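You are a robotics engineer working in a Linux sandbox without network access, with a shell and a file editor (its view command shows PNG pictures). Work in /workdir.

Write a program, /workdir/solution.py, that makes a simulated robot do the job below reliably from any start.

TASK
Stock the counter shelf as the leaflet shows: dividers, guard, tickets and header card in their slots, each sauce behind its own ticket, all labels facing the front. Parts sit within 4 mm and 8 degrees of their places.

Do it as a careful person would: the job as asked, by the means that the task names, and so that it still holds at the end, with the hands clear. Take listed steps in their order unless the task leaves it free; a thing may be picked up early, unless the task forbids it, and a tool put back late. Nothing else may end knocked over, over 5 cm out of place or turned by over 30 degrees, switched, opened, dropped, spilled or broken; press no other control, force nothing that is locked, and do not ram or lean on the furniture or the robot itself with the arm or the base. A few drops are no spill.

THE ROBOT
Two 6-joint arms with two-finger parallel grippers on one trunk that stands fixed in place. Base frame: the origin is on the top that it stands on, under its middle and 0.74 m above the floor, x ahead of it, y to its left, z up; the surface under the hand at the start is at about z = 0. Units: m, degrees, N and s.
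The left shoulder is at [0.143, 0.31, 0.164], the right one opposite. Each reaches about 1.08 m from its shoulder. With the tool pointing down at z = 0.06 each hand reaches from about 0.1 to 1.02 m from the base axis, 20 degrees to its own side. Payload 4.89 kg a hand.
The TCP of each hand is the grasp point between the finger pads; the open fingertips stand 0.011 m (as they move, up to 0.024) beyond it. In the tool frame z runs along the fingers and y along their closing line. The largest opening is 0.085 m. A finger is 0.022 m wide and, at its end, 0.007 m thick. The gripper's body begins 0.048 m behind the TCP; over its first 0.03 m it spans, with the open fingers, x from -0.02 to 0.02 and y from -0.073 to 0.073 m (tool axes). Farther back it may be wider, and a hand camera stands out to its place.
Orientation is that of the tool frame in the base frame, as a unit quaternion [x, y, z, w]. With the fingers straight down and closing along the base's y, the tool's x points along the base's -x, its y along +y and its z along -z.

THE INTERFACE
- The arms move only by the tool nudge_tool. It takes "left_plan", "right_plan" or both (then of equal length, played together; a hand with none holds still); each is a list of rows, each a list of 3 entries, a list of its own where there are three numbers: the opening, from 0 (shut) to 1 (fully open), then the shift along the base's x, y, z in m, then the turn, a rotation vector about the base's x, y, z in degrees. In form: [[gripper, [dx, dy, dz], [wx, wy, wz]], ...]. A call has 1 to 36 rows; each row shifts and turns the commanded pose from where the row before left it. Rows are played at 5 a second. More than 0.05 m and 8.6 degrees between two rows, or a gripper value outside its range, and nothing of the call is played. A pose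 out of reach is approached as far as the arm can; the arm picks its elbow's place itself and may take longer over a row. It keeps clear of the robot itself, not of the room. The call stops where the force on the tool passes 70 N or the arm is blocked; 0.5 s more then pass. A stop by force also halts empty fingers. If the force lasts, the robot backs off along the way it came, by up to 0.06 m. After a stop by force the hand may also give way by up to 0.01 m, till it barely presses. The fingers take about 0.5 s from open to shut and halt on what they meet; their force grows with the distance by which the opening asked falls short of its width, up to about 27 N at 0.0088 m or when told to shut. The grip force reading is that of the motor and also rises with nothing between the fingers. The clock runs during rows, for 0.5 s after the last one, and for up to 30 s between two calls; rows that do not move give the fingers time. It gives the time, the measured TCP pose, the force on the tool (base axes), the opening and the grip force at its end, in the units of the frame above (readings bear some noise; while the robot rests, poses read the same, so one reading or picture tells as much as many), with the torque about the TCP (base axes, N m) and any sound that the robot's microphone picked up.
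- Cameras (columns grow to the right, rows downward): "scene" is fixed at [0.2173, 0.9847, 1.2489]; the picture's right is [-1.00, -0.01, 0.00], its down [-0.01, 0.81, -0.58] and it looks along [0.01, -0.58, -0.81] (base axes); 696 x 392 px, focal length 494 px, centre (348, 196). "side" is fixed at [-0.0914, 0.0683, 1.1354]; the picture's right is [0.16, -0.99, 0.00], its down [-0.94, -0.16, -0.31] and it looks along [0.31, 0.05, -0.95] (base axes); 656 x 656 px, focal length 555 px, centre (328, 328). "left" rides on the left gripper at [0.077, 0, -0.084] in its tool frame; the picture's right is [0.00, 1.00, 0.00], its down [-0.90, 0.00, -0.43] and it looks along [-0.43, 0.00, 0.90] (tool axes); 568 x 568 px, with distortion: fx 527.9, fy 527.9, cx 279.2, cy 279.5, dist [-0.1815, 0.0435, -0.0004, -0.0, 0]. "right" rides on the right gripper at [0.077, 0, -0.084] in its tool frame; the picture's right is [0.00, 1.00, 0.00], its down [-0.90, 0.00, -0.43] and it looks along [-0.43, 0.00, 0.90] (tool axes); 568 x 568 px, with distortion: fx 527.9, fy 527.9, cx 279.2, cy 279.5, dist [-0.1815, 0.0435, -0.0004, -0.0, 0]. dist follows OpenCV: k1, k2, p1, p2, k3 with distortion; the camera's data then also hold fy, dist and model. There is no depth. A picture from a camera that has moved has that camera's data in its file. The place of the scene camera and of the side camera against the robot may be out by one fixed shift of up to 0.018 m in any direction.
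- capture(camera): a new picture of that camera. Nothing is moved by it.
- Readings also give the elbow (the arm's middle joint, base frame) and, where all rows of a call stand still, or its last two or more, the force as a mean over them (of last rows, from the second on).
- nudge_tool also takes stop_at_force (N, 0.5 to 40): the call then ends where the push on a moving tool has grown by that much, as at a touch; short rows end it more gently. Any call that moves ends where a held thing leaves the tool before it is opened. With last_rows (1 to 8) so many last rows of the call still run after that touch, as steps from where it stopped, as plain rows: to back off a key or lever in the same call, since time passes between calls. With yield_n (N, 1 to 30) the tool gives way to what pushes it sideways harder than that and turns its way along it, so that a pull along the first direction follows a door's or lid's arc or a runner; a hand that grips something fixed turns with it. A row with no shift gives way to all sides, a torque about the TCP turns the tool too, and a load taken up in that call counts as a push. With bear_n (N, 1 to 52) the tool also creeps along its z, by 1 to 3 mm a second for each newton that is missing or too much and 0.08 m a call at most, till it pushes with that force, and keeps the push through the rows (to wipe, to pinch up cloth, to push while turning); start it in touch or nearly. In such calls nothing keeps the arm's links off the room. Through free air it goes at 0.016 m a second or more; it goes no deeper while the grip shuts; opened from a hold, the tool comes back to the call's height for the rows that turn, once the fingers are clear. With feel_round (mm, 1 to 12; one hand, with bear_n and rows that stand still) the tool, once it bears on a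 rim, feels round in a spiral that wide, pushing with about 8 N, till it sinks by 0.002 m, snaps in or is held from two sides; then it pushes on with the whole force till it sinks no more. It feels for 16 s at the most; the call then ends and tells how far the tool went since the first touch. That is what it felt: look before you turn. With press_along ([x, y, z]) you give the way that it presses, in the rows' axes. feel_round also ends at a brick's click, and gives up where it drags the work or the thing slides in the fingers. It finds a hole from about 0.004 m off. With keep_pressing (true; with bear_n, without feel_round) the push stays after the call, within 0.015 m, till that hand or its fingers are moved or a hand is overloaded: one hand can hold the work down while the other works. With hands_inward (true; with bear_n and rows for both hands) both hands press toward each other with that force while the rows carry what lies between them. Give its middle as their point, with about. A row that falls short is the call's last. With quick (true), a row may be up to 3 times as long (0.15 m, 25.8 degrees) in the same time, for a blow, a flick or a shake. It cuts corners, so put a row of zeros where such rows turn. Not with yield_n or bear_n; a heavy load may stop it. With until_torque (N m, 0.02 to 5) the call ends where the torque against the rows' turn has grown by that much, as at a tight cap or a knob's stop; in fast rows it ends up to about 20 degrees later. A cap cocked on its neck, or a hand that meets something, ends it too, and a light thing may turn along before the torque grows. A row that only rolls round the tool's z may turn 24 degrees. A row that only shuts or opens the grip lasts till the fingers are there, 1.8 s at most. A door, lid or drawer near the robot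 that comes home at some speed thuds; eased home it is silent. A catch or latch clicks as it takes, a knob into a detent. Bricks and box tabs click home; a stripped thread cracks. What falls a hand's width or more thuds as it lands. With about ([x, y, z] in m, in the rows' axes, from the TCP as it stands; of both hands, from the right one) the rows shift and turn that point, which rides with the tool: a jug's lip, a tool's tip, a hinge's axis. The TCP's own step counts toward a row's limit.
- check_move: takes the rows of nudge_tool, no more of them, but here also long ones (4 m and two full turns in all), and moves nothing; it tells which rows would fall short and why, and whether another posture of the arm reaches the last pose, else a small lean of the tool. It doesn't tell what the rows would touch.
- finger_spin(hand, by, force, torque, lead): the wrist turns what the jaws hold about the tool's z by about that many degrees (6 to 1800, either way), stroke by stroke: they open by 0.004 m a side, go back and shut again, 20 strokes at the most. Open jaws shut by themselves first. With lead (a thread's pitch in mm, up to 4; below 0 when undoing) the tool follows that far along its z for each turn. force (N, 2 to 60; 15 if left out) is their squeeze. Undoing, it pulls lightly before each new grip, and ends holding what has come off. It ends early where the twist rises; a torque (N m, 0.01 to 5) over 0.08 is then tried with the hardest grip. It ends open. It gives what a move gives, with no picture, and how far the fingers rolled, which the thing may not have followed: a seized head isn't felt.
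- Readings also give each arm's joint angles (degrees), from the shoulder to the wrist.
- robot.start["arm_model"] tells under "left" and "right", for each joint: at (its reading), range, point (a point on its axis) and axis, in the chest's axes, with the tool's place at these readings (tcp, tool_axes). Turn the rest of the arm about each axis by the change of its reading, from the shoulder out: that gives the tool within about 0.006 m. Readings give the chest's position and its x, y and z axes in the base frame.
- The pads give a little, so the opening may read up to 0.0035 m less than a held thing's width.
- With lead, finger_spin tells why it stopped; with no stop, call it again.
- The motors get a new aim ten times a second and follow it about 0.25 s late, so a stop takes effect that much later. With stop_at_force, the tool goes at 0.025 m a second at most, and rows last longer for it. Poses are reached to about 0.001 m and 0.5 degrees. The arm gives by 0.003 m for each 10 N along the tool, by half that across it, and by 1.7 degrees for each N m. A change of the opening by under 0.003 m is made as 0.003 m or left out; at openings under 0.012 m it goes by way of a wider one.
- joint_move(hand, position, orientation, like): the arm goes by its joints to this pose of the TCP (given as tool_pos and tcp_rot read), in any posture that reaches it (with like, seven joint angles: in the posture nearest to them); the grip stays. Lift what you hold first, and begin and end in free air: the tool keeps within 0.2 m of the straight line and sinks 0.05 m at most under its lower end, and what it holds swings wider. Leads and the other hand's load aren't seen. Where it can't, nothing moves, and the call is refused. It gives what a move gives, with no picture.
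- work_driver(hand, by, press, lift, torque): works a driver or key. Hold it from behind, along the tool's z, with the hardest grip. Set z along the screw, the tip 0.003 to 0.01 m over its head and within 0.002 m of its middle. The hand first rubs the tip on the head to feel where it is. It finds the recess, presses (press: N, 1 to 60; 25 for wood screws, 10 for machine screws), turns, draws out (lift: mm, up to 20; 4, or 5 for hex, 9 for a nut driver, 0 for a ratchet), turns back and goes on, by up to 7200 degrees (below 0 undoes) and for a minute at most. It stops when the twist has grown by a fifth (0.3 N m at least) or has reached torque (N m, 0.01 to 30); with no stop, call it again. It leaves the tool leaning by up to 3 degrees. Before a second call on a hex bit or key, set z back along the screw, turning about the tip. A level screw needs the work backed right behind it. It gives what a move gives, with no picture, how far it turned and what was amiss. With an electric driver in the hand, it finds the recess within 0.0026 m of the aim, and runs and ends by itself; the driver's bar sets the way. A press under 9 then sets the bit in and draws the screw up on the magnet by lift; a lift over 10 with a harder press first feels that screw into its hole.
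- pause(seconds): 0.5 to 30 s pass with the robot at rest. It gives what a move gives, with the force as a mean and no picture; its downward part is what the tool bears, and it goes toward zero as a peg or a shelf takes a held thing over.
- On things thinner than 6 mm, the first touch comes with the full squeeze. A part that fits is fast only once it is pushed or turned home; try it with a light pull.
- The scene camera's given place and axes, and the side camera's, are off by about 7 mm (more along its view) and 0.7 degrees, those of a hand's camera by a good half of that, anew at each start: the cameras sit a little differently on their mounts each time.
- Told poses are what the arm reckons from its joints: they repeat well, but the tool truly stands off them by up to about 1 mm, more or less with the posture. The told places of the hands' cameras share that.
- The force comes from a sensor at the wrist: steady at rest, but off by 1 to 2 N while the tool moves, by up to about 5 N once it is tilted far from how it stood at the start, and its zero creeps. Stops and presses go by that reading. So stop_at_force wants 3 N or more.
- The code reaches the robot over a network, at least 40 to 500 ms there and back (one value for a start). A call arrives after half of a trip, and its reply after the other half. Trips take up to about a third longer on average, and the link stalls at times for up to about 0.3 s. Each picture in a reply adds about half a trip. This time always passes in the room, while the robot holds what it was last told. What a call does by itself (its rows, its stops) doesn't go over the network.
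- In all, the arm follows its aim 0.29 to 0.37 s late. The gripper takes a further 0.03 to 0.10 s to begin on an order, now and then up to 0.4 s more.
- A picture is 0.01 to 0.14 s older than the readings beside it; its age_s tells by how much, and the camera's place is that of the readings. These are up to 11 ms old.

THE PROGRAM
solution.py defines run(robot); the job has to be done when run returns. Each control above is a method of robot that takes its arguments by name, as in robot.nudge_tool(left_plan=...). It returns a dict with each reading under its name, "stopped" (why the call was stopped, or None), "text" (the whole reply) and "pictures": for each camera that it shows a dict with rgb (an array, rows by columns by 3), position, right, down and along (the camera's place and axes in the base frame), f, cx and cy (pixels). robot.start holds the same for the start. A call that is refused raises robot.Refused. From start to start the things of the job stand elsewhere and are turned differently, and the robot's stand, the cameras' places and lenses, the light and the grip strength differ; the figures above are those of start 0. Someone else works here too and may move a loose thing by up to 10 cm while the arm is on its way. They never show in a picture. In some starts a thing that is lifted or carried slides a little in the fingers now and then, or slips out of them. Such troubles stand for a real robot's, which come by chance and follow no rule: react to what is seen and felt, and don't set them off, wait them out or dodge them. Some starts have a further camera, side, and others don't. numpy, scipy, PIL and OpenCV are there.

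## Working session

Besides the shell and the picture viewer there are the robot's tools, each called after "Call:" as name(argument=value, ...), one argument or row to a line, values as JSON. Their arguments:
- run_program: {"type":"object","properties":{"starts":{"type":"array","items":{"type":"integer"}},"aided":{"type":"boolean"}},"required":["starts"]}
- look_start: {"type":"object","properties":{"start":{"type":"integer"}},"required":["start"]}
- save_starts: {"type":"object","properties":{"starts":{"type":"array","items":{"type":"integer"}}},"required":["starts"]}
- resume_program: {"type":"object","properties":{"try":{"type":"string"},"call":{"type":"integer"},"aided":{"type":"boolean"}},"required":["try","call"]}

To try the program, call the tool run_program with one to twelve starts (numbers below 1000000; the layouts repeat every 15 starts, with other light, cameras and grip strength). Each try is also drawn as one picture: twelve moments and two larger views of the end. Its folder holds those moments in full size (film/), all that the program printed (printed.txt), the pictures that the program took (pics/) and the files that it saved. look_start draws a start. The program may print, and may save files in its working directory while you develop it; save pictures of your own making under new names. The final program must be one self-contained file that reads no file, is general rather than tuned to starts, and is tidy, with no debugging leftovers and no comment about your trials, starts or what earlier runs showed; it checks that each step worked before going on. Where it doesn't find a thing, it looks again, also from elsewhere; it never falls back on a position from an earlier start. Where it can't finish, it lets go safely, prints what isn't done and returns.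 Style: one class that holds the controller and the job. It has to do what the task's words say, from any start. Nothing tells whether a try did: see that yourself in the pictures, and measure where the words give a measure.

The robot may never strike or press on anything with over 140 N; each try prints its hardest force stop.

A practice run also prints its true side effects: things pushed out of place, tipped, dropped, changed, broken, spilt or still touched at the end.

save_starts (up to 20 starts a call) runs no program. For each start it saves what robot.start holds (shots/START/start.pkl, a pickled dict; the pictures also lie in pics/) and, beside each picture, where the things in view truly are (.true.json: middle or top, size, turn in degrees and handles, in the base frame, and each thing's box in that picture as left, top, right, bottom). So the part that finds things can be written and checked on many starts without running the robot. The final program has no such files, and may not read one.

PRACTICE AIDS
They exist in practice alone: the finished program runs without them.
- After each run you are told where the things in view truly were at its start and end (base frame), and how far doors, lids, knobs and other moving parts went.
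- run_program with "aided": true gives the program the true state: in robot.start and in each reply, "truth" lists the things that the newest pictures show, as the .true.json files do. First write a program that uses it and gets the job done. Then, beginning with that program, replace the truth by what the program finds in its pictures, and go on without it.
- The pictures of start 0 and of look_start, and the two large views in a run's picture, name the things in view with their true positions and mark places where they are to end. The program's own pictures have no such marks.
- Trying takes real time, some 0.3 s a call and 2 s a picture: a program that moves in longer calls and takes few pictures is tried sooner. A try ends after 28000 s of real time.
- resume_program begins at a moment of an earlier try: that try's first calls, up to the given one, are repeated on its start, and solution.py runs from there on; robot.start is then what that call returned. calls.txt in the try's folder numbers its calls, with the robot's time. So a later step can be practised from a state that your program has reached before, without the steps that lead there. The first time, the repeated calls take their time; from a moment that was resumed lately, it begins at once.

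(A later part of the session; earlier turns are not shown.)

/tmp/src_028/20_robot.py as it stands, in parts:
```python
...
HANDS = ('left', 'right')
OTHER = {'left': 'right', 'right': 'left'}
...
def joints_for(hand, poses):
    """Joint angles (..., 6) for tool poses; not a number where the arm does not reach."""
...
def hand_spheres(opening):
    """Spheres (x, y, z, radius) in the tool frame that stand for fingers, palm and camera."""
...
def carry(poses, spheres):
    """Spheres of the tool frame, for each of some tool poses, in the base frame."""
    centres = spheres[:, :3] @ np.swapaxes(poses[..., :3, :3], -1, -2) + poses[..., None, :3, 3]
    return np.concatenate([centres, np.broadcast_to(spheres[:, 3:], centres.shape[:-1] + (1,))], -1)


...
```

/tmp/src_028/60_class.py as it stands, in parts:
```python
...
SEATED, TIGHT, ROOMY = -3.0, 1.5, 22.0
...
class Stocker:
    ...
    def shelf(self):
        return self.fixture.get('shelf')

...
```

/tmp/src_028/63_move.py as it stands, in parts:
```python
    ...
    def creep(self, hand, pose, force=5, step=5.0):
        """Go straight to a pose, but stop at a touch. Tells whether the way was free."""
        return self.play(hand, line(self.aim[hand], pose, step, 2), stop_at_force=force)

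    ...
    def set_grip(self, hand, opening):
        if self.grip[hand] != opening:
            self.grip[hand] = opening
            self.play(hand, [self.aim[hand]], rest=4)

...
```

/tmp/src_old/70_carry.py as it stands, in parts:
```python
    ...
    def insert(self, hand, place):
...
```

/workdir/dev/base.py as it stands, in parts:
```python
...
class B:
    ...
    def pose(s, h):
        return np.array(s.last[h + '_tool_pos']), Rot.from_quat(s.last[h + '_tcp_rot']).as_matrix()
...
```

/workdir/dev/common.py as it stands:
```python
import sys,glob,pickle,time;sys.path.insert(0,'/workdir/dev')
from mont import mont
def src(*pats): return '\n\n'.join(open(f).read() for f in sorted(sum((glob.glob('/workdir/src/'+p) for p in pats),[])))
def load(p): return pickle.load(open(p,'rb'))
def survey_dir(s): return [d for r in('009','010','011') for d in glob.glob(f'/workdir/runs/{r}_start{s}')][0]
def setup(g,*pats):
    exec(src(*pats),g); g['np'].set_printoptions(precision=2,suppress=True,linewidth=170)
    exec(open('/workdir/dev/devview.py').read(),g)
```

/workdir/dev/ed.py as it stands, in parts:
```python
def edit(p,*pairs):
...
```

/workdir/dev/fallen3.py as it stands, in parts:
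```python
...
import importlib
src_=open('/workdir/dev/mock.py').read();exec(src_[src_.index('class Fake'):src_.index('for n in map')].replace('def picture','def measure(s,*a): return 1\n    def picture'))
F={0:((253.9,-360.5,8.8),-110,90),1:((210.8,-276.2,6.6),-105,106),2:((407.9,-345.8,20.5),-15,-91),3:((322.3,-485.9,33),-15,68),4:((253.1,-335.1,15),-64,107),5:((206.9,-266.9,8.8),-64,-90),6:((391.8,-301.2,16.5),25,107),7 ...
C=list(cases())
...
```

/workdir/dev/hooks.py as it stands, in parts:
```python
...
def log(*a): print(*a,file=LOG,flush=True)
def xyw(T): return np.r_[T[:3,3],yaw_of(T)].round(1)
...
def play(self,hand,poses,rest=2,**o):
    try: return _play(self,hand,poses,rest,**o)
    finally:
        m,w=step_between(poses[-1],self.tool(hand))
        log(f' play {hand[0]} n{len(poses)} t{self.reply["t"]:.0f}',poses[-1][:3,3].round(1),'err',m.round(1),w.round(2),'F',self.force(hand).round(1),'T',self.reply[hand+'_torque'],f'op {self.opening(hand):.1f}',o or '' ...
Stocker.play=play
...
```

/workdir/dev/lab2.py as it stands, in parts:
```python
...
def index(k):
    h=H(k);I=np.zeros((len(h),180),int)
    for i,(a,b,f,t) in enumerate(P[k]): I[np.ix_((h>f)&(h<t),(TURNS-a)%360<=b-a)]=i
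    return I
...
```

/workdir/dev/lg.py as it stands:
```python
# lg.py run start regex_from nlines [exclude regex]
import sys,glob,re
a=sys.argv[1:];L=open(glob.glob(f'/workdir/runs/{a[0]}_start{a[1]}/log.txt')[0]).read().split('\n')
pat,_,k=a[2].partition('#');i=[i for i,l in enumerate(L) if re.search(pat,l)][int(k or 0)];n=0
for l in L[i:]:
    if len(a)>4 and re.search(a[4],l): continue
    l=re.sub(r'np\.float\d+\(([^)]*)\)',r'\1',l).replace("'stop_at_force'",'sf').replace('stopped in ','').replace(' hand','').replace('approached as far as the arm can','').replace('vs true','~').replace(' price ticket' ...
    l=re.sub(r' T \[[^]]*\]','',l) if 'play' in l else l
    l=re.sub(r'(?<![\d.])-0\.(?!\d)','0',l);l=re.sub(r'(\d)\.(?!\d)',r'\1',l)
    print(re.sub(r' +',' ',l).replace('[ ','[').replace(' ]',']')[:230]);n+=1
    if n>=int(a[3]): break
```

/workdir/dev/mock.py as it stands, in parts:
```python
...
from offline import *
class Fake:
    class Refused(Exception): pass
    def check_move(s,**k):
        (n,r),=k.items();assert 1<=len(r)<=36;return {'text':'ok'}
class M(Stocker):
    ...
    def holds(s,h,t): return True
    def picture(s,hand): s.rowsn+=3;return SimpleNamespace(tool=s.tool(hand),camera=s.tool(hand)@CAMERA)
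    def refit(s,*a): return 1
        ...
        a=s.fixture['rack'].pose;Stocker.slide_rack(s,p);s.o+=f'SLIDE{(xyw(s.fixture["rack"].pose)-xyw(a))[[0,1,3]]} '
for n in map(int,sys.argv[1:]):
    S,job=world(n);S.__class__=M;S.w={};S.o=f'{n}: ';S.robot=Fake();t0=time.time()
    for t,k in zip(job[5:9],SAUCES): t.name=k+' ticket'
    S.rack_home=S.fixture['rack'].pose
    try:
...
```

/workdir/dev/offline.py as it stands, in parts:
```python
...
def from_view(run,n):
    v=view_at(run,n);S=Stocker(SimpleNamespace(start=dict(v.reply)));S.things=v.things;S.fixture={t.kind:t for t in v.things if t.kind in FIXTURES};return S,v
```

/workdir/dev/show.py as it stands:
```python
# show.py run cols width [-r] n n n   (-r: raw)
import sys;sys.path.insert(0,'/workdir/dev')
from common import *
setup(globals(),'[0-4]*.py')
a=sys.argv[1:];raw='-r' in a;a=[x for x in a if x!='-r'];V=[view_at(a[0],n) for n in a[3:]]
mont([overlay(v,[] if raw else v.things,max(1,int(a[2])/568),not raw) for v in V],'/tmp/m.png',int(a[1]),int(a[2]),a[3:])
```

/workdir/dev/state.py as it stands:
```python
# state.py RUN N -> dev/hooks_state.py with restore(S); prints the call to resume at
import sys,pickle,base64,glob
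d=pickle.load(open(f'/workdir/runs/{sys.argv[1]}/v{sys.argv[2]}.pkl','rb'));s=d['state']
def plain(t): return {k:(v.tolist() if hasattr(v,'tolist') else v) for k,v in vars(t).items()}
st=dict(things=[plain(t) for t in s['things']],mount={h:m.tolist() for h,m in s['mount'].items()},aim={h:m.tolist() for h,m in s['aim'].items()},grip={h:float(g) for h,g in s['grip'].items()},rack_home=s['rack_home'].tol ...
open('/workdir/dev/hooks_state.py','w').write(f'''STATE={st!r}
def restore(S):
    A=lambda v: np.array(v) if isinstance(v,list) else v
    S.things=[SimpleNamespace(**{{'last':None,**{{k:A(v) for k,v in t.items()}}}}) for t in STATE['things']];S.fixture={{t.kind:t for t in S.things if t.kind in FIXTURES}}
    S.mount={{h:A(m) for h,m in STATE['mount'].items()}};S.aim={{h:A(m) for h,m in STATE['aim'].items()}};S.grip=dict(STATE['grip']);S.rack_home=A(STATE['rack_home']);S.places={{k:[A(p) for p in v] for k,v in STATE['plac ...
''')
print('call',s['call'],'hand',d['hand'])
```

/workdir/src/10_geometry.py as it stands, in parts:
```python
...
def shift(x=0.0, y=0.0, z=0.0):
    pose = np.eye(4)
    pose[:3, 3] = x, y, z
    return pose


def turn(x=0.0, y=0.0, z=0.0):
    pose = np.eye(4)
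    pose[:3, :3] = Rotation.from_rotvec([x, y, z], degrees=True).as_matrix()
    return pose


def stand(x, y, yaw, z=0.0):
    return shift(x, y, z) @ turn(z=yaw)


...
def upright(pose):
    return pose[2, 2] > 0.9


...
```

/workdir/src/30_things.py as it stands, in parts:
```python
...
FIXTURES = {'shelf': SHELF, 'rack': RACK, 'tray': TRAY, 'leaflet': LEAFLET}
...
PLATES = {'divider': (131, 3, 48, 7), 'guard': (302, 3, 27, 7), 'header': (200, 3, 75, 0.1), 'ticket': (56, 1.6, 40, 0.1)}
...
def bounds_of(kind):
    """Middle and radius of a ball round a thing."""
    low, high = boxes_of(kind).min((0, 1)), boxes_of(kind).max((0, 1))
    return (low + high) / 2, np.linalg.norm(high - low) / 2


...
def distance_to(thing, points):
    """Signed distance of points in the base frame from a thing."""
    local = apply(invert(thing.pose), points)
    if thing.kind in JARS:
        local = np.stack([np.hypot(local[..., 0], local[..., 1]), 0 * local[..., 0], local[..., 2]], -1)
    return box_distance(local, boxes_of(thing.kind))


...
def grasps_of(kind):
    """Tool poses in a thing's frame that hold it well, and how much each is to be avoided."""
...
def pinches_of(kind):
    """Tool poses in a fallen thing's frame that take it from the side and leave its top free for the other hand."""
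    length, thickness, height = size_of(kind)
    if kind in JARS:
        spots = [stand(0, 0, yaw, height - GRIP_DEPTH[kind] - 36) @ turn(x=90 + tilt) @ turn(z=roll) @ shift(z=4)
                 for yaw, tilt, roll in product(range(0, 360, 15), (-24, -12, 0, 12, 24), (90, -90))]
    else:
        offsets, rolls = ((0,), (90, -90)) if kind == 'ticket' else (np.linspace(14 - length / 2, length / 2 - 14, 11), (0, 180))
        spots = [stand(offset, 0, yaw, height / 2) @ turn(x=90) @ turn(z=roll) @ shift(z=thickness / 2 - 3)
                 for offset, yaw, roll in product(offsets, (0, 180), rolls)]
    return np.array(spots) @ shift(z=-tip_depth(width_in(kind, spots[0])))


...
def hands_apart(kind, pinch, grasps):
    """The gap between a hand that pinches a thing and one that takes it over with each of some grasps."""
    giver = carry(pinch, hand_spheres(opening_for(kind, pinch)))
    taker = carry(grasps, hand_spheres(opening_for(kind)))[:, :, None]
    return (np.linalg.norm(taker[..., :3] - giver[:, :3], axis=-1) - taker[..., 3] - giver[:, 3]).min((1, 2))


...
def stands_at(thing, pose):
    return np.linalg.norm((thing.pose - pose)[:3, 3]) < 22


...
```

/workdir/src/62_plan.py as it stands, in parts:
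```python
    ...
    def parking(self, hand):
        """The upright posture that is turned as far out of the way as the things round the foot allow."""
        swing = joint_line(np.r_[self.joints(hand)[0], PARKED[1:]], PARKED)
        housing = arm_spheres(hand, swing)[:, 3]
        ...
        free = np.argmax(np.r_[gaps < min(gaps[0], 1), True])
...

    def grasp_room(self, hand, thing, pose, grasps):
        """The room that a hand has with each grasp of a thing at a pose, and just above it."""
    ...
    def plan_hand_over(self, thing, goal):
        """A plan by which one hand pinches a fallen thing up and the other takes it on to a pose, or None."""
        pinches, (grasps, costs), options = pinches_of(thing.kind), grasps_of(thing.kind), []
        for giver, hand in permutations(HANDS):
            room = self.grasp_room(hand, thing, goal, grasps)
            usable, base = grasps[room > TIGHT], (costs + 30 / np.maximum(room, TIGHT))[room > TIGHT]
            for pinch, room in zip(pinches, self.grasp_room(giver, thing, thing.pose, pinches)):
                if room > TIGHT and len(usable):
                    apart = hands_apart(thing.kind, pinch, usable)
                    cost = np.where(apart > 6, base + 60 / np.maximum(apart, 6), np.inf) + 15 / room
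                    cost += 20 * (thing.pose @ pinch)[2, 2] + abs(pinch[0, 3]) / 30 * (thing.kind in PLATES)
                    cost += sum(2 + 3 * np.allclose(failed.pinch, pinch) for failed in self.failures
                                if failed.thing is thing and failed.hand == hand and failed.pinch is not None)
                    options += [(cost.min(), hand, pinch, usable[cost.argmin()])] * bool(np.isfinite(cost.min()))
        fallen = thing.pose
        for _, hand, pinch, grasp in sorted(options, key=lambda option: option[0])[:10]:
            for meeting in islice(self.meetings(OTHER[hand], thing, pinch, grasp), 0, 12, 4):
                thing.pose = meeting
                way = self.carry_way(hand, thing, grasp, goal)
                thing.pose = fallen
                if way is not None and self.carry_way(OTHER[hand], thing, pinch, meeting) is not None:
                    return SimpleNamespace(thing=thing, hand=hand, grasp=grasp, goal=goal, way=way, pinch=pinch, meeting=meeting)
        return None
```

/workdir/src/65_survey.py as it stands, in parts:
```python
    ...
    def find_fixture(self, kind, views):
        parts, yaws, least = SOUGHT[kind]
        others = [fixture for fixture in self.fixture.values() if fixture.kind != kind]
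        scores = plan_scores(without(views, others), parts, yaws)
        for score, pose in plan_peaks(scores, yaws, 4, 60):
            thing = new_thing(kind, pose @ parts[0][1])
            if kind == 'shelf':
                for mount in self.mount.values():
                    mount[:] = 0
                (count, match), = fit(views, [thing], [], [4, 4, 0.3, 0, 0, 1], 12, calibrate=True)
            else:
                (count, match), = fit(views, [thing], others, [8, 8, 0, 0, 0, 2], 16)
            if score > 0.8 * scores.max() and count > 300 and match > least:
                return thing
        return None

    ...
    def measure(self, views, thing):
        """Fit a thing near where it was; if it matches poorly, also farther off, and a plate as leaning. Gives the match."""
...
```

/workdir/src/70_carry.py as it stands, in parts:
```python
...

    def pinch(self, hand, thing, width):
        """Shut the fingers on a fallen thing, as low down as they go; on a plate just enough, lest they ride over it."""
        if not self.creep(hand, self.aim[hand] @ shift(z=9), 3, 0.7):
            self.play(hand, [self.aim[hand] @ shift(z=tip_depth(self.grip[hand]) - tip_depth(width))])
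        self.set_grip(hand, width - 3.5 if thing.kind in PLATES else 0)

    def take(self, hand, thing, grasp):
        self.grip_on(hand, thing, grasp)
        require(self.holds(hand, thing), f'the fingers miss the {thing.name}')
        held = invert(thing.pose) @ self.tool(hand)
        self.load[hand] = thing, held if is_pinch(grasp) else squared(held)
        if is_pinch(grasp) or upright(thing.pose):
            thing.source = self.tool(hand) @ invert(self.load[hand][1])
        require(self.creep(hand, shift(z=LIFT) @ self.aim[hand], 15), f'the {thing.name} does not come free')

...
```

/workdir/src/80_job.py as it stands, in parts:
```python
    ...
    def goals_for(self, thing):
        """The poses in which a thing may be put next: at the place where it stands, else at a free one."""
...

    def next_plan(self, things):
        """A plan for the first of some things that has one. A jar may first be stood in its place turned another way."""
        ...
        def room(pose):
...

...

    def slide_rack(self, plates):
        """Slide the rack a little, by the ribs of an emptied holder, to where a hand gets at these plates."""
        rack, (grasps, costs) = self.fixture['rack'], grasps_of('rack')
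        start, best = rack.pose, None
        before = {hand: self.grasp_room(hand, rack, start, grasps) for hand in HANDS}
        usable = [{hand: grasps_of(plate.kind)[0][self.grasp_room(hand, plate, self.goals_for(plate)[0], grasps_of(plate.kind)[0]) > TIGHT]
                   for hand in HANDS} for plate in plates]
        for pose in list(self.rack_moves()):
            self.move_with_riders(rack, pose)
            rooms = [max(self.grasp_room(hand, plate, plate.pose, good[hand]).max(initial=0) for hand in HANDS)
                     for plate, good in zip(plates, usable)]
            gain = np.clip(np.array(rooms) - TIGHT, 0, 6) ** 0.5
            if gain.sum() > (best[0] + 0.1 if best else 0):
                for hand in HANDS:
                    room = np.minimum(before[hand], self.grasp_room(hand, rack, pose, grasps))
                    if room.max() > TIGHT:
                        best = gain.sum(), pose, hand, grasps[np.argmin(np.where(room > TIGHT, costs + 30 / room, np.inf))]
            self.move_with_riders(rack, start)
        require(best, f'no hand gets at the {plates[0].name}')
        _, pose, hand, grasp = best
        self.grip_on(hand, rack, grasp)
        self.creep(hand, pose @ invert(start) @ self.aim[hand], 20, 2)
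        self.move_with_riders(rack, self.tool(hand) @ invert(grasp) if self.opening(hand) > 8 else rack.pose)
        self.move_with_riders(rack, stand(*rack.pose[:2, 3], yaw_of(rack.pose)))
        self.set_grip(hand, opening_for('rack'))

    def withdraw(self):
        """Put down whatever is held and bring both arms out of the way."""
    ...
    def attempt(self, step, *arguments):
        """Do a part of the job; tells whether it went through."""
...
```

View /tmp/m.png

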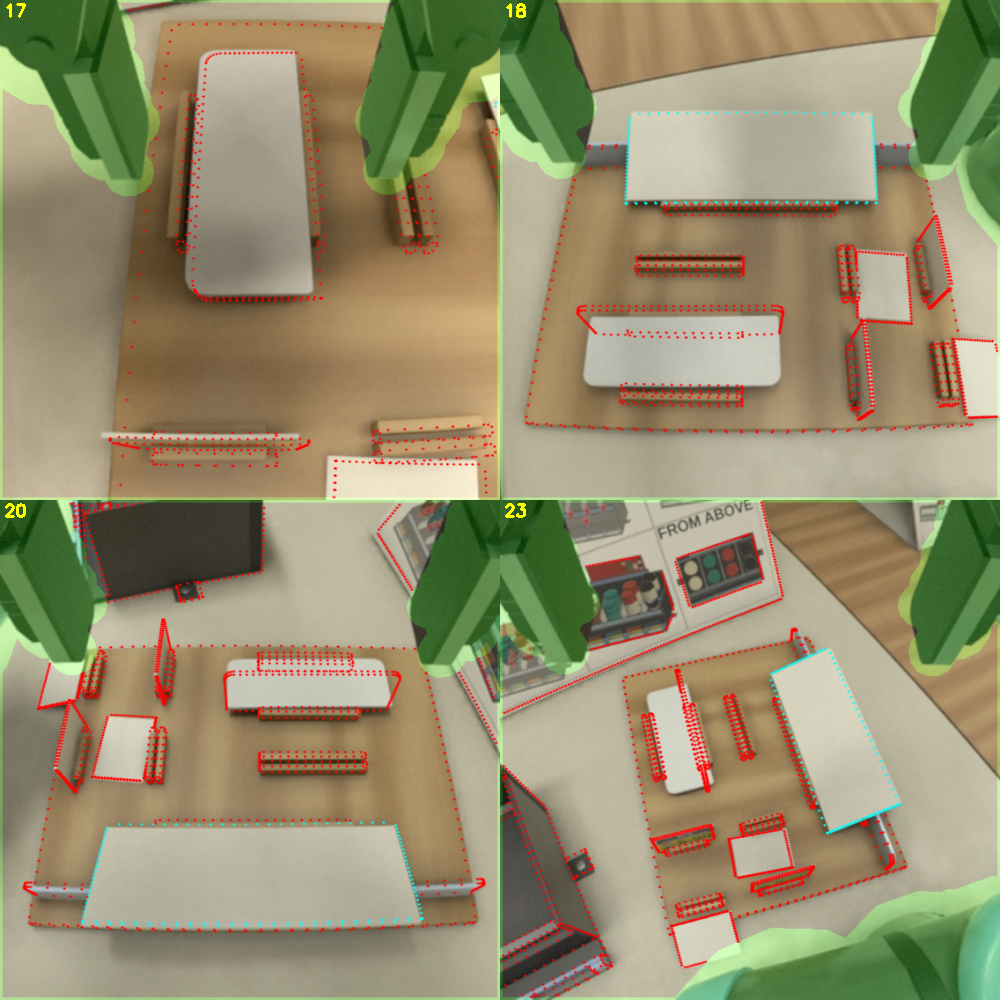

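```bash
cd /workdir; grep -n 'DROP' runs/027_start4/log.txt | cut -c1-330; cat > /tmp/e.py <<'E'
import sys;sys.path.insert(0,'/workdir/dev')
from ed import edit
edit('65_survey.py',("""            if score > 0.8 * scores.max() and count > 300 and match > least:
""","""            expected = kind in self.fixture and stands_at(self.fixture[kind], thing.pose)
            if score > 0.8 * scores.max() and count > 300 and match > least * (0.7 if expected else 1):
"""))
edit('70_carry.py',(("    def pinch(self","    def take(self"),'''    def pinch(self, hand, thing, width):
        """Shut the fingers on a fallen thing, as low down as they go; on a plate step by step, lest they ride over it."""
        self.creep(hand, self.aim[hand] @ shift(z=9), 3, 0.7)
        for opening in np.linspace(self.grip[hand], width - 2, 4)[1:] if thing.kind in PLATES else [0]:
            self.set_grip(hand, opening)

'''))
E
python3 /tmp/e.py; cat dev/ed.py; python3 dev/state.py 027_start4 34
cat > dev/hooks_test.py <<'E'
def work(self):
    restore(self)
    T=[t for t in self.things if t.source is not None];log([t.name for t in T])
    t=T[-1] if len(T)==1 else min(T,key=lambda t:np.linalg.norm(t.pose[:2,3]-[196,-135]))
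    t.pose=shift(z=30)@t.source
    self.attempt(self.recover,t);self.attempt(self.complete,(t.name,))
    self.withdraw()
Stocker.work=work
E
sed -i "s/f'op {self.opening(hand):.1f}'/f'op {self.opening(hand):.1f}\/{self.reply[hand+\"_grip_force\"]:.0f}'/" dev/hooks.py; python3 dev/build.py dev/hooks.py dev/hooks_state.py dev/hooks_test.py
```

```text
169:DROP sesame ticket [26, 27, 28, 29] [ 209.  -223.6   41.  -100. ] [{'name': 'sesame paste price ticket', 'centre': [0.211, -0.224, 0.028], 'size': [0.056, 0.002, 0.04], 'yaw': -100.0, 'tilt': 5, 'foot_top_z': [0.008, 0.048]}]
200:DROP hot pot ticket [31, 32, 33, 34] [ 168.7 -137.2   43.1 -100.1] [{'name': 'hot pot dip price ticket', 'centre': [0.196, -0.135, 0.009], 'size': [0.056, 0.002, 0.04], 'yaw': -91.0, 'tilt': 90, 'foot_top_z': [0.008, 0.01]}]
229:DROP divider [36, 37, 38, 39] [ 328.7 -248.7   41.5  -10.3] []
def edit(p,*pairs):
    p='/workdir/'+(p if '/' in p else 'src/'+p);s=open(p).read()
    for a,b in pairs:
        if isinstance(a,tuple):
            i=s.index(a[0]);j=s.index(a[1],i) if a[1] else len(s);s=s[:i]+b+s[j:]
        else:
            assert s.count(a)==1,(p,a,s.count(a));s=s.replace(a,b)
    open(p,'w').write(s)
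call 144 hand right
```

Call:
resume_program(
  try="027_start4",
  call=144,
  aided=true,
)

```text
start 4: the program ran to its end; ended at 930 s after 196 calls; force stops 0; side effects: none; picture: runs/033_start4/film.png
truly, at the start (base frame, m): shelf divider middle [0.345, -0.156, 0.032], turned -10.0 degrees; shelf divider middle [0.337, -0.203, 0.032], turned -10.0 degrees; shelf divider middle [0.328, -0.251, 0.032], turned -10.0 degrees; front guard middle [0.266, -0.34, 0.022], turned -10.0 degrees; header card middle [0.274, -0.296, 0.046], turned -10.0 degrees; peanut butter price ticket middle [0.152, -0.213, 0.028], turned -100.0 degrees; sesame paste price ticket middle [0.213, -0.224, 0.028], turned -100.0 degrees; hot pot dip price ticket middle [0.166, -0.136, 0.028], turned -100.0 degrees; oyster sauce price ticket middle [0.227, -0.147, 0.028], turned -100.0 degrees; small sesame paste jar middle [0.27, 0.505, 0.044], turned -36.0 degrees; small peanut butter jar middle [0.274, 0.427, 0.044], turned -121.0 degrees; small hot pot dip jar middle [0.279, 0.35, 0.052], turned -11.0 degrees; small peanut butter jar middle [0.347, 0.51, 0.044], turned -166.0 degrees; small sesame paste jar middle [0.352, 0.432, 0.044], turned -106.0 degrees; small hot pot dip jar middle [0.357, 0.354, 0.052], turned -71.0 degrees; small oyster sauce bottle middle [0.43, 0.437, 0.063], turned -141.0 degrees
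truly, at the end (base frame, m): shelf divider middle [0.345, -0.156, 0.032], turned -10.0 degrees; shelf divider middle [0.336, -0.203, 0.032], turned -10.0 degrees; shelf divider middle [0.328, -0.25, 0.032], turned -10.0 degrees; front guard middle [0.266, -0.34, 0.022], turned -10.0 degrees; header card middle [0.274, -0.296, 0.046], turned -10.0 degrees; peanut butter price ticket middle [0.152, -0.213, 0.028], turned -100.0 degrees; sesame paste price ticket middle [0.211, -0.224, 0.028], turned -100.0 degrees; hot pot dip price ticket middle [0.196, -0.135, 0.009], turned -91.0 degrees; oyster sauce price ticket middle [0.226, -0.147, 0.028], turned -100.0 degrees; small sesame paste jar middle [0.27, 0.505, 0.044], turned -36.0 degrees; small peanut butter jar middle [0.274, 0.427, 0.044], turned -121.0 degrees; small hot pot dip jar middle [0.279, 0.35, 0.052], turned -11.0 degrees; small peanut butter jar middle [0.347, 0.51, 0.044], turned -166.0 degrees; small sesame paste jar middle [0.352, 0.432, 0.044], turned -106.0 degrees; small hot pot dip jar middle [0.357, 0.354, 0.052], turned -71.0 degrees; small oyster sauce bottle middle [0.43, 0.437, 0.063], turned -141.0 degrees
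Trouble: no hand gets at the hot pot ticket.
Trouble: no hand gets at the hot pot ticket.
Trouble: no hand gets at the hot pot ticket.
Trouble: no hand gets at the hot pot ticket.
Trouble: no hand gets at the hot pot ticket.
Trouble: no hand gets at the hot pot ticket.
Trouble: cannot get the hot pot ticket into its place.
```

```bash
cd /workdir; python3 dev/lg.py 033 4 '> recover' 50 'face|^pic|< refit|play' | cut -c1-200; grep -n '^pic' runs/033_start4/log.txt | awk '{print $2,$3,$7}' | tr '\n' ';'
```

```text
> recover hot pot ticket t 297.1 call 0
> withdraw t 297.1 call 0
> review_rack t 301.7 call 2
< measure [v0,v1,v2,v3] divider = 0.94 [327.3 -250.7 8 -10.1] ~ [-0.7 -0.7 0] yaw -0.1 tilt 0/0.1
< measure [v0,v1,v2,v3] divider = 0.88 [335.8 -203.3 8 -10.1] ~ [-0.2 -0.4 0] yaw -0.1 tilt 0/0.1
< measure [v0,v1,v2,v3] divider = 0.89 [344.2 -156 8.2 -10.1] ~ [-0.8 -0.1 0.2] yaw -0.1 tilt 0/0.1
< measure [v0,v1,v2,v3] guard = 0.93 [265.6 -340.3 7.7 -10.1] ~ [-0.4 -0.3 -0.8] yaw -0.1 tilt 0/0.1
< measure [v0,v1,v2,v3] header = 0.87 [273.6 -296 8 -10.1] ~ [-0.4 0 -0.5] yaw -0.1 tilt 0/0.1
< measure [v0,v1,v2,v3] peanut ticket = 0.89 [151.8 -213.4 8.2 -100.2] ~ [-0.6 -0.3 0.2] yaw -0.2 tilt 0/1.2 peanut butter
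< measure [v0,v1,v2,v3] sesame ticket = 0.78 [209.9 -223.6 8.2 -100.2] ~ [-1.5 0.5 0.2] yaw -0.2 tilt 5/1.2 sesame paste
< measure [v0,v1,v2,v3] hot pot ticket = 0.28 [166.4 -126.9 7.8 -100] ~ [-30.1 8.2 18.8] yaw -9.0 tilt 90/1.2 hot pot dip
< measure [v0,v1,v2,v3] oyster ticket = 0.92 [225.9 -147.2 8.4 -100.1] ~ [-0.1 -0.2 0.4] yaw -0.1 tilt 0/0.1 oyster sauce
< review_rack = [hot pot ticket] 
 rack [265.4 -339.3 0 -10.3] 
 divider [327.3 -250.7 8 -10.1] ~ [-0.7 -0.7 0] yaw -0.1 tilt 0/0.1
 divider [335.8 -203.3 8 -10.1] ~ [-0.2 -0.4 0] yaw -0.1 tilt 0/0.1
 divider [344.2 -156 8.2 -10.1] ~ [-0.8 -0.1 0.2] yaw -0.1 tilt 0/0.1
 guard [265.6 -340.3 7.7 -10.1] ~ [-0.4 -0.3 -0.8] yaw -0.1 tilt 0/0.1
 header [273.6 -296 8 -10.1] ~ [-0.4 0 -0.5] yaw -0.1 tilt 0/0.1
 peanut ticket [151.8 -213.4 8.2 -100.2] ~ [-0.6 -0.3 0.2] yaw -0.2 tilt 0/1.2 peanut butter
 sesame ticket [209.9 -223.6 8.2 -100.2] ~ [-1.5 0.5 0.2] yaw -0.2 tilt 5/1.2 sesame paste
 hot pot ticket [165.6 -136.7 7.8 -100.2] ~ [-30.7 -1.6 18.8] yaw -9.2 tilt 90/1.0 hot pot dip
 oyster ticket [225.9 -147.2 8.4 -100.1] ~ [-0.1 -0.2 0.4] yaw -0.1 tilt 0/0.1 oyster sauce
> find_astray hot pot ticket t 325.8 call 14
< orient = [0.94,[216.2 -135.5 9.8 -90.3]] 
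< orient = [0.94,[216.2 -135.5 10.3 -90.2]] 
< orient = [0.94,[176.2 -135.2 9.6 -90.6]] 
< orient = [0.95,[176.2 -135.2 9.6 -90.5]] 
< find_astray hot pot ticket = True [176.2 -135.2 9.6 -90.5] ~ [0.2 -0.3 0.5] yaw 0.5 tilt 90/90.2 hot pot dip
> slide_rack [hot pot ticket] t 361.9 call 28
!! slide_rack no gets at the hot pot ticket
> recover hot pot ticket t 361.9 call 28
> withdraw t 361.9 call 28
> review_rack t 396.9 call 30
< measure [v8,v9,v10,v11] divider = 0.95 [327.4 -250.6 8 -10.2] ~ [-0.6 -0.7 0] yaw -0.2 tilt 0/0.1
< measure [v8,v9,v10,v11] divider = 0.89 [335.8 -203.3 8 -10] ~ [-0.2 -0.4 0] yaw -0.0 tilt 0/0.1
< measure [v8,v9,v10,v11] divider = 0.88 [344 -156 8.2 -10] ~ [-1 -0.1 0.2] yaw -0.0 tilt 0/0.1
< measure [v8,v9,v10,v11] guard = 0.92 [265.6 -340.3 7.7 -10.1] ~ [-0.4 -0.3 -0.8] yaw -0.1 tilt 0/0.2
< measure [v8,v9,v10,v11] header = 0.90 [273.7 -296 7.9 -10] ~ [-0.3 0 -0.6] yaw -0.0 tilt 0/0.1
< measure [v8,v9,v10,v11] peanut ticket = 0.83 [153.5 -213.6 8.4 -100.2] ~ [0.4 -0.4 0.3] yaw -0.2 tilt 0/3.2 peanut butter
< measure [v8,v9,v10,v11] sesame ticket = 0.75 [210 -223.6 8.3 -100.2] ~ [-1.5 0.4 0.3] yaw -0.2 tilt 5/1.3 sesame paste
< measure [v8,v9,v10,v11] hot pot ticket = 0.30 [166 -127.1 7.8 -99.9] ~ [-30.2 8 18.8] yaw -8.9 tilt 90/0.5 hot pot dip
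< measure [v8,v9,v10,v11] oyster ticket = 0.91 [225.9 -147.3 8.6 -99.9] ~ [-0.2 -0.3 0.6] yaw 0.1 tilt 0/0.1 oyster sauce
< review_rack = [hot pot ticket] 
 rack [265.5 -339.3 0 -10.2] 
 divider [327.4 -250.6 8 -10.2] ~ [-0.6 -0.7 0] yaw -0.2 tilt 0/0.1
 divider [335.8 -203.3 8 -10] ~ [-0.2 -0.4 0] yaw -0.0 tilt 0/0.1
 divider [344 -156 8.2 -10] ~ [-1 -0.1 0.2] yaw -0.0 tilt 0/0.1
 guard [265.6 -340.3 7.7 -10.1] ~ [-0.4 -0.3 -0.8] yaw -0.1 tilt 0/0.2
 header [273.7 -296 7.9 -10] ~ [-0.3 0 -0.6] yaw -0.0 tilt 0/0.1
0 right 5;1 right 8;2 right 11;3 right 14;4 right 17;5 right 20;6 right 24;7 right 28;8 right 33;9 right 36;10 right 39;11 right 42;12 right 45;13 right 48;14 right 52;15 right 55;16 right 60;17 right 63;18 right 66;19 right 69;20 right 72;21 right 75;22 right 79;23 right 82;24 right 89;25 right 92;26 right 95;27 right 98;28 right 101;29 right 104;30 right 108;31 right 111;32 right 116;33 right 119;34 right 122;35 right 125;36 right 128;37 right 131;38 right 135;39 right 138;40 right 143;41 right 146;42 right 149;43 right 154;44 right 157;45 right 160;46 right 164;47 right 167;48 right 172;49 right 175;50 right 178;51 right 181;52 right 184;53 right 187;54 right 191;55 right 194;
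```

```bash
cd /workdir; cat > dev/plan_at.py <<'E'
# load the state of a view into a mock Stocker
import sys;sys.path.insert(0,'/workdir/dev')
from offline import *
src_=open('/workdir/dev/mock.py').read();exec(src_[src_.index('class Fake'):src_.index('for n in map')].replace('def picture','def measure(s,*a): return 1\n    def picture'))
def at(run,n):
    S,v=from_view(run,n);st=v.state;S.things=st['things'];S.fixture={t.kind:t for t in S.things if t.kind in FIXTURES};S.rack_home=st['rack_home'];S.places=st['places']
    for t in S.things: t.__dict__.setdefault('last',None)
    S.__class__=M;S.w={};S.o='';S.robot=Fake();S.grip=dict(st['grip']);return S,v
E
cat > /tmp/t1.py <<'E'
import sys;sys.path.insert(0,'/workdir/dev')
from plan_at import *
S,v=at('033_start4',7);S.withdraw()
t=[t for t in S.things if t.name=='hot pot ticket'][0]
t.pose=stand(196.2,-135.2,-90.5,9.4)@turn(x=-90)@shift(z=-20);print(xyw(t.pose))
P=pinches_of('ticket');G,C=grasps_of('ticket');goal=S.goals_for(t)[0]
for h in HANDS:
    print(h,S.grasp_room(h,t,t.pose,P),(S.grasp_room(h,t,goal,G)>TIGHT).sum())
    for p in P:
        q=joints_for(h,t.pose@p);print(q,S.room(h,q[None],64,skip=(t,),idle=S.parking(OTHER[h])),hands_apart('ticket',p,G).max())
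print(S.plan_hand_over(t,goal))
E
python3 /tmp/t1.py; python3 dev/show.py 033_start4 2 500 4 6
```

```text
[ 176.2 -135.     9.4  -90.5]
left [-325.8  -325.8     0.48    0.48] 90
[ 62.66 105.53  35.55 -38.92  90.   -62.16] [-325.8] 20.852825747087017
[ 62.66 105.53  35.55 -38.92  90.   117.84] [-325.8] 20.852825747087017
[  62.66   24.73  110.11  134.84   90.   -117.84] [0.48] 20.852825747087017
[ 62.66  24.73 110.11 134.84  90.    62.16] [0.48] 20.852825747087017
right [-100.   -100.      0.48    0.48] 108
[ 39.32  93.87  91.72 365.59  90.   -39.82] [-100.] 20.852825747087017
[ 39.32  93.87  91.72 365.59  90.   140.18] [-100.] 20.852825747087017
[  39.32   -6.9   149.72  142.82   90.   -140.18] [0.48] 20.852825747087017
[ 39.32  -6.9  149.72 142.82  90.    39.82] [0.48] 20.852825747087017
None
```

View /tmp/m.png

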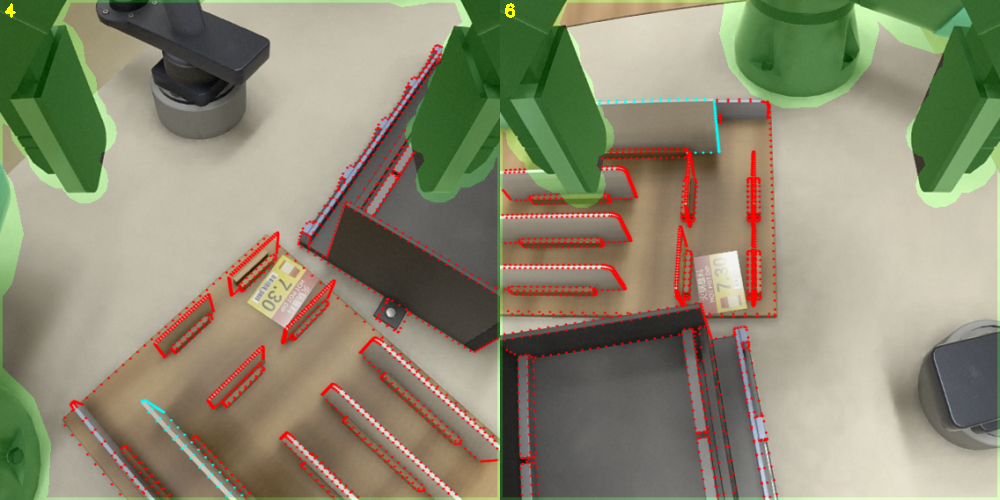

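```bash
cd /workdir; cat >> /tmp/t1.py <<'E'
for p in P[2:3]:
    H=carry(t.pose@p,hand_spheres(64))
    for o in S.things:
        if o is not t:
            g=distance_to(o,H[:,:3])-H[:,3];k=g.argmin()
            if g[k]<10: print(o.name,g[k],H[k],hand_spheres(64)[k])
print(xyw(S.shelf.pose))
E
python3 /tmp/t1.py | tail -5
```

```text
None
shelf 0.48135288345521854 [204.7  -78.27  64.47   6.5 ] [  8.   -57.   -32.87   6.5 ]
rack 5.466854164780482 [ 187.89 -170.63   16.97    3.5 ] [-8.   35.5  14.63  3.5 ]
oyster ticket 8.893367382363062 [ 207.85 -175.3    58.47    7.  ] [ 12.    40.   -26.87   7.  ]
[288.2  70.   -0.1  -0. ]
```

```bash
cd /workdir; cat > /tmp/e.py <<'E'
import sys;sys.path.insert(0,'/workdir/dev')
from ed import edit
edit('30_things.py',(("    else:\n        offsets, rolls","    return np.array(spots)"),'''    else:
        middles = [(0, z, 90) for z in (13, 20, 27)] if kind == 'ticket' else [
            (x, height / 2, 0) for x in np.linspace(14 - length / 2, length / 2 - 14, 11)]
        spots = [stand(x, 0, yaw, z) @ turn(x=90) @ turn(z=roll + flip) @ shift(z=thickness / 2 - 3)
                 for (x, z, roll), yaw, flip in product(middles, (0, 180), (0, 180))]
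'''))
edit('62_plan.py',("cost += 20 * (thing.pose @ pinch)[2, 2] + abs(pinch[0, 3]) / 30 * (thing.kind in PLATES)",
"cost += 20 * (thing.pose @ pinch)[2, 2] + np.linalg.norm(pinch[:3, 3] - bounds_of(thing.kind)[0]) / 20"))
edit('80_job.py',(("        usable = [{hand","        for pose in list"),'''        usable = [{hand: self.usable_grasps(hand, plate) for hand in HANDS} for plate in plates]
'''),("    def slide_rack(self",'''    def usable_grasps(self, hand, plate):
        """The grasps of a plate that have room at its place; for a fallen one, the pinches."""
        if not upright(plate.pose):
            return pinches_of(plate.kind)
        grasps = grasps_of(plate.kind)[0]
        return grasps[self.grasp_room(hand, plate, self.goals_for(plate)[0], grasps) > TIGHT]

    def slide_rack(self'''))
E
python3 /tmp/e.py; python3 /tmp/t1.py 2>&1 | grep -v '^\[' | cut -c1-200 | head -12;  python3 dev/state.py 033_start4 7
cat > dev/hooks_test.py <<'E'
def work(self):
    restore(self)
    t=[t for t in self.things if t.name=='hot pot ticket'][0]
    t.pose=stand(196.2,-135.2,-90.5,9.4)@turn(x=-90)@shift(z=-20)
    p=self.next_plan([t]);self.attempt(self.deliver,p)
    self.withdraw()
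Stocker.work=work
E
python3 dev/build.py dev/hooks.py dev/hooks_state.py dev/hooks_test.py; tail -n 3 runs/033_start4/calls.txt; grep -n capture runs/033_start4/calls.txt | sed -n 30,46p
```

```text
left [-325.8  -325.8     4.1     4.1  -325.8  -325.8     0.48    0.48 -325.8  -325.8    -5.72   -5.72] 90
right [-100.   -100.      4.1     4.1  -100.   -100.      0.48    0.48 -100.   -100.     -5.72   -5.72] 108
namespace(thing=namespace(last=array([[  -0.18,    0.98,   -0.02,  165.93],
       [  -0.98,   -0.18,    0.  , -136.6 ],
       [   0.  ,    0.02,    1.  ,   37.83],
       [   0.  ,    0.  ,    0.  ,    1.  ]]), kind='ticket', pose=array([[  -0.01,    0.  ,    1.  ,  176.2 ],
       [  -1.  ,   -0.  ,   -0.01, -135.03],
       [   0.  ,   -1.  ,    0.  ,    9.4 ],
       [   0.  ,    0.  ,    0.  ,    1.  ]]), name='hot pot ticket', source=array([[  -0.18,    0.98,   -0.02,  165.93],
       [  -0.98,   -0.18,    0.  , -136.6 ],
       [   0.  ,    0.02,    1.  ,    7.83],
       [   0.  ,    0.  ,    0.  ,    1.  ]]), done=False), hand='left', grasp=array([[-1.  ,  0.  ,  0.  , -0.  ],
call 28 hand right
338 897.7 s capture
339 925.0 s check_move
340 929.7 s nudge_tool
114:114 235.2 s capture
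121:121 244.8 s capture
134:134 274.9 s capture
137:137 279.2 s capture
141:141 291.6 s capture
144:144 297.1 s capture
149:149 309.6 s capture
152:152 314.9 s capture
155:155 321.2 s capture
158:158 325.9 s capture
161:161 334.8 s capture
164:164 339.1 s capture
168:168 352.4 s capture
172:172 362.0 s capture
177:177 404.7 s capture
180:180 410.0 s capture
183:183 416.3 s capture
```

Call:
resume_program(
  try="033_start4",
  call=172,
  aided=true,
)

```text
start 4: the program ran to its end; ended at 407 s after 19 calls; force stops 0; side effects: none; picture: runs/034_start4/film.png
truly, at the start (base frame, m): shelf divider middle [0.345, -0.156, 0.032], turned -10.0 degrees; shelf divider middle [0.337, -0.203, 0.032], turned -10.0 degrees; shelf divider middle [0.328, -0.251, 0.032], turned -10.0 degrees; front guard middle [0.266, -0.34, 0.022], turned -10.0 degrees; header card middle [0.274, -0.296, 0.046], turned -10.0 degrees; peanut butter price ticket middle [0.152, -0.213, 0.028], turned -100.0 degrees; sesame paste price ticket middle [0.213, -0.224, 0.028], turned -100.0 degrees; hot pot dip price ticket middle [0.166, -0.136, 0.028], turned -100.0 degrees; oyster sauce price ticket middle [0.227, -0.147, 0.028], turned -100.0 degrees; small sesame paste jar middle [0.27, 0.505, 0.044], turned -36.0 degrees; small peanut butter jar middle [0.274, 0.427, 0.044], turned -121.0 degrees; small hot pot dip jar middle [0.279, 0.35, 0.052], turned -11.0 degrees; small peanut butter jar middle [0.347, 0.51, 0.044], turned -166.0 degrees; small sesame paste jar middle [0.352, 0.432, 0.044], turned -106.0 degrees; small hot pot dip jar middle [0.357, 0.354, 0.052], turned -71.0 degrees; small oyster sauce bottle middle [0.43, 0.437, 0.063], turned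 -141.0 degrees
truly, at the end (base frame, m): shelf divider middle [0.345, -0.156, 0.032], turned -10.0 degrees; shelf divider middle [0.336, -0.203, 0.032], turned -10.0 degrees; shelf divider middle [0.328, -0.25, 0.032], turned -10.0 degrees; front guard middle [0.266, -0.34, 0.022], turned -10.0 degrees; header card middle [0.274, -0.295, 0.046], turned -10.0 degrees; peanut butter price ticket middle [0.152, -0.213, 0.028], turned -100.0 degrees; sesame paste price ticket middle [0.211, -0.223, 0.028], turned -100.0 degrees; hot pot dip price ticket middle [0.196, -0.136, 0.009], turned -91.0 degrees; oyster sauce price ticket middle [0.226, -0.147, 0.028], turned -100.0 degrees; small sesame paste jar middle [0.27, 0.505, 0.044], turned -36.0 degrees; small peanut butter jar middle [0.274, 0.427, 0.044], turned -121.0 degrees; small hot pot dip jar middle [0.279, 0.35, 0.052], turned -11.0 degrees; small peanut butter jar middle [0.347, 0.51, 0.044], turned -166.0 degrees; small sesame paste jar middle [0.352, 0.432, 0.044], turned -106.0 degrees; small hot pot dip jar middle [0.357, 0.354, 0.052], turned -71.0 degrees; small oyster sauce bottle middle [0.43, 0.437, 0.063], turned -141.0 degrees
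Trouble: the hot pot ticket has slipped out of the fingers.
```

```bash
cd /workdir; python3 dev/lg.py 034 4 '> deliver' 70 'face' | cut -c1-200
```

```text
> deliver hot pot ticket left (array([0, -22, 13, -69, -69, -69]), array([560 , 156.5, 175.1, 0])) tilt 0 at [0 0 52] t 367.4 call 4
>_over hot pot ticket left (array([0, -22, 13, -69, -69, -69]), array([560 , 156.5, 175.1, 0])) tilt 0 at [0 0 52] t 367.4 call 4
 play r n1 t370 [-99 -290 687.8] err [0 -0.3 0] [-0.32 -0.03 -0.1] F [-0.2 1 0.8] op 64.0/0 
 play r n33 t378 [189.2 -135.1 95.6] err [0.6 -0.5 0.2] [0.11 0 -0.19] F [-0.1 0.7 1.1] op 64.0/0 
pic 0 right t 377.6 call 8
< refit [v0] hot pot ticket = 0.95 [176.5 -136 9 -90.5] ~ [0.5 -1.2 -0.1] yaw 0.5 tilt 90/90.1 hot pot dip
< refit [v0] hot pot ticket = 0.95 [176.5 -136 9 -90.5] ~ [0.5 -1.2 -0.1] yaw 0.5 tilt 90/90.1 hot pot dip
< measure [v0] hot pot ticket = 0.95 [176.5 -136 9 -90.5] ~ [0.5 -1.2 -0.1] yaw 0.5 tilt 90/90.1 hot pot dip
 play r n5 t380 [189.6 -136.1 71.1] err [0.3 -0.4 0.3] [0.11 -0.12 -0.21] F [-1 1 0.9] op 64.0/0 {sf: 8} 
 play r n8 t383 [189.5 -136.1 31.1] err [0.6 -0.7 0.6] [0.11 -0.12 -0.21] F [-0.4 0.8 1.1] op 64.0/0 {sf: 6} 
 play r n13 t385 [189.5 -136.1 22.1] err [0.5 -0.3 3.7] [0.11 -0.12 -0.21] F [0 0.5 1.2] op 64.0/0 {sf: 3} row 11 (right): touch 
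 play r n1 t387 [190 -136.4 25.8] err [0 0.1 0.9] [-0.11 0 0] F [-0.4 1.5 3.2] op 61.2/0 
 play r n1 t389 [190 -136.4 25.8] err [0.2 0.4 1.7] [-0.11 0 0] F [-0.9 0.8 7.1] op 57.7/2 
 play r n1 t391 [190 -136.4 25.8] err [0.2 0.2 2.4] [-0.11 0 0.11] F [0.3 0.6 2.1] op 55.3/41 row 5 (right): the held thing left the tool 
 play r n5 t392 [190.2 -136.2 48.2] err [0 0.1 -16.3] [0 0 0] F [-0.8 0.8 0.5] op 55.6/5 {sf: 15} row 2 (right): the held thing left the tool 
!!_over the hot pot ticket has slipped out of the fingers
!! deliver the hot pot ticket has slipped out of the fingers
> withdraw t 391.8 call 15
 play r n1 t394 [190.2 -136.1 31.9] err [0.1 0.1 0.4] [0 0 0] F [-0.9 0.7 0.4] op 67.9/0 
 play r n27 t400 [190.2 -136.1 163.9] err [-0.3 0.3 0.1] [0 0 0] F [-0.6 1.1 -0.2] op 67.9/0 {sf: 12} 
 play r n27 t407 [-99 -290 687.8] err [0.3 0.4 0.2] [-0.09 0.07 -0.02] F [-0.7 1.1 0.6] op 67.9/0 
```

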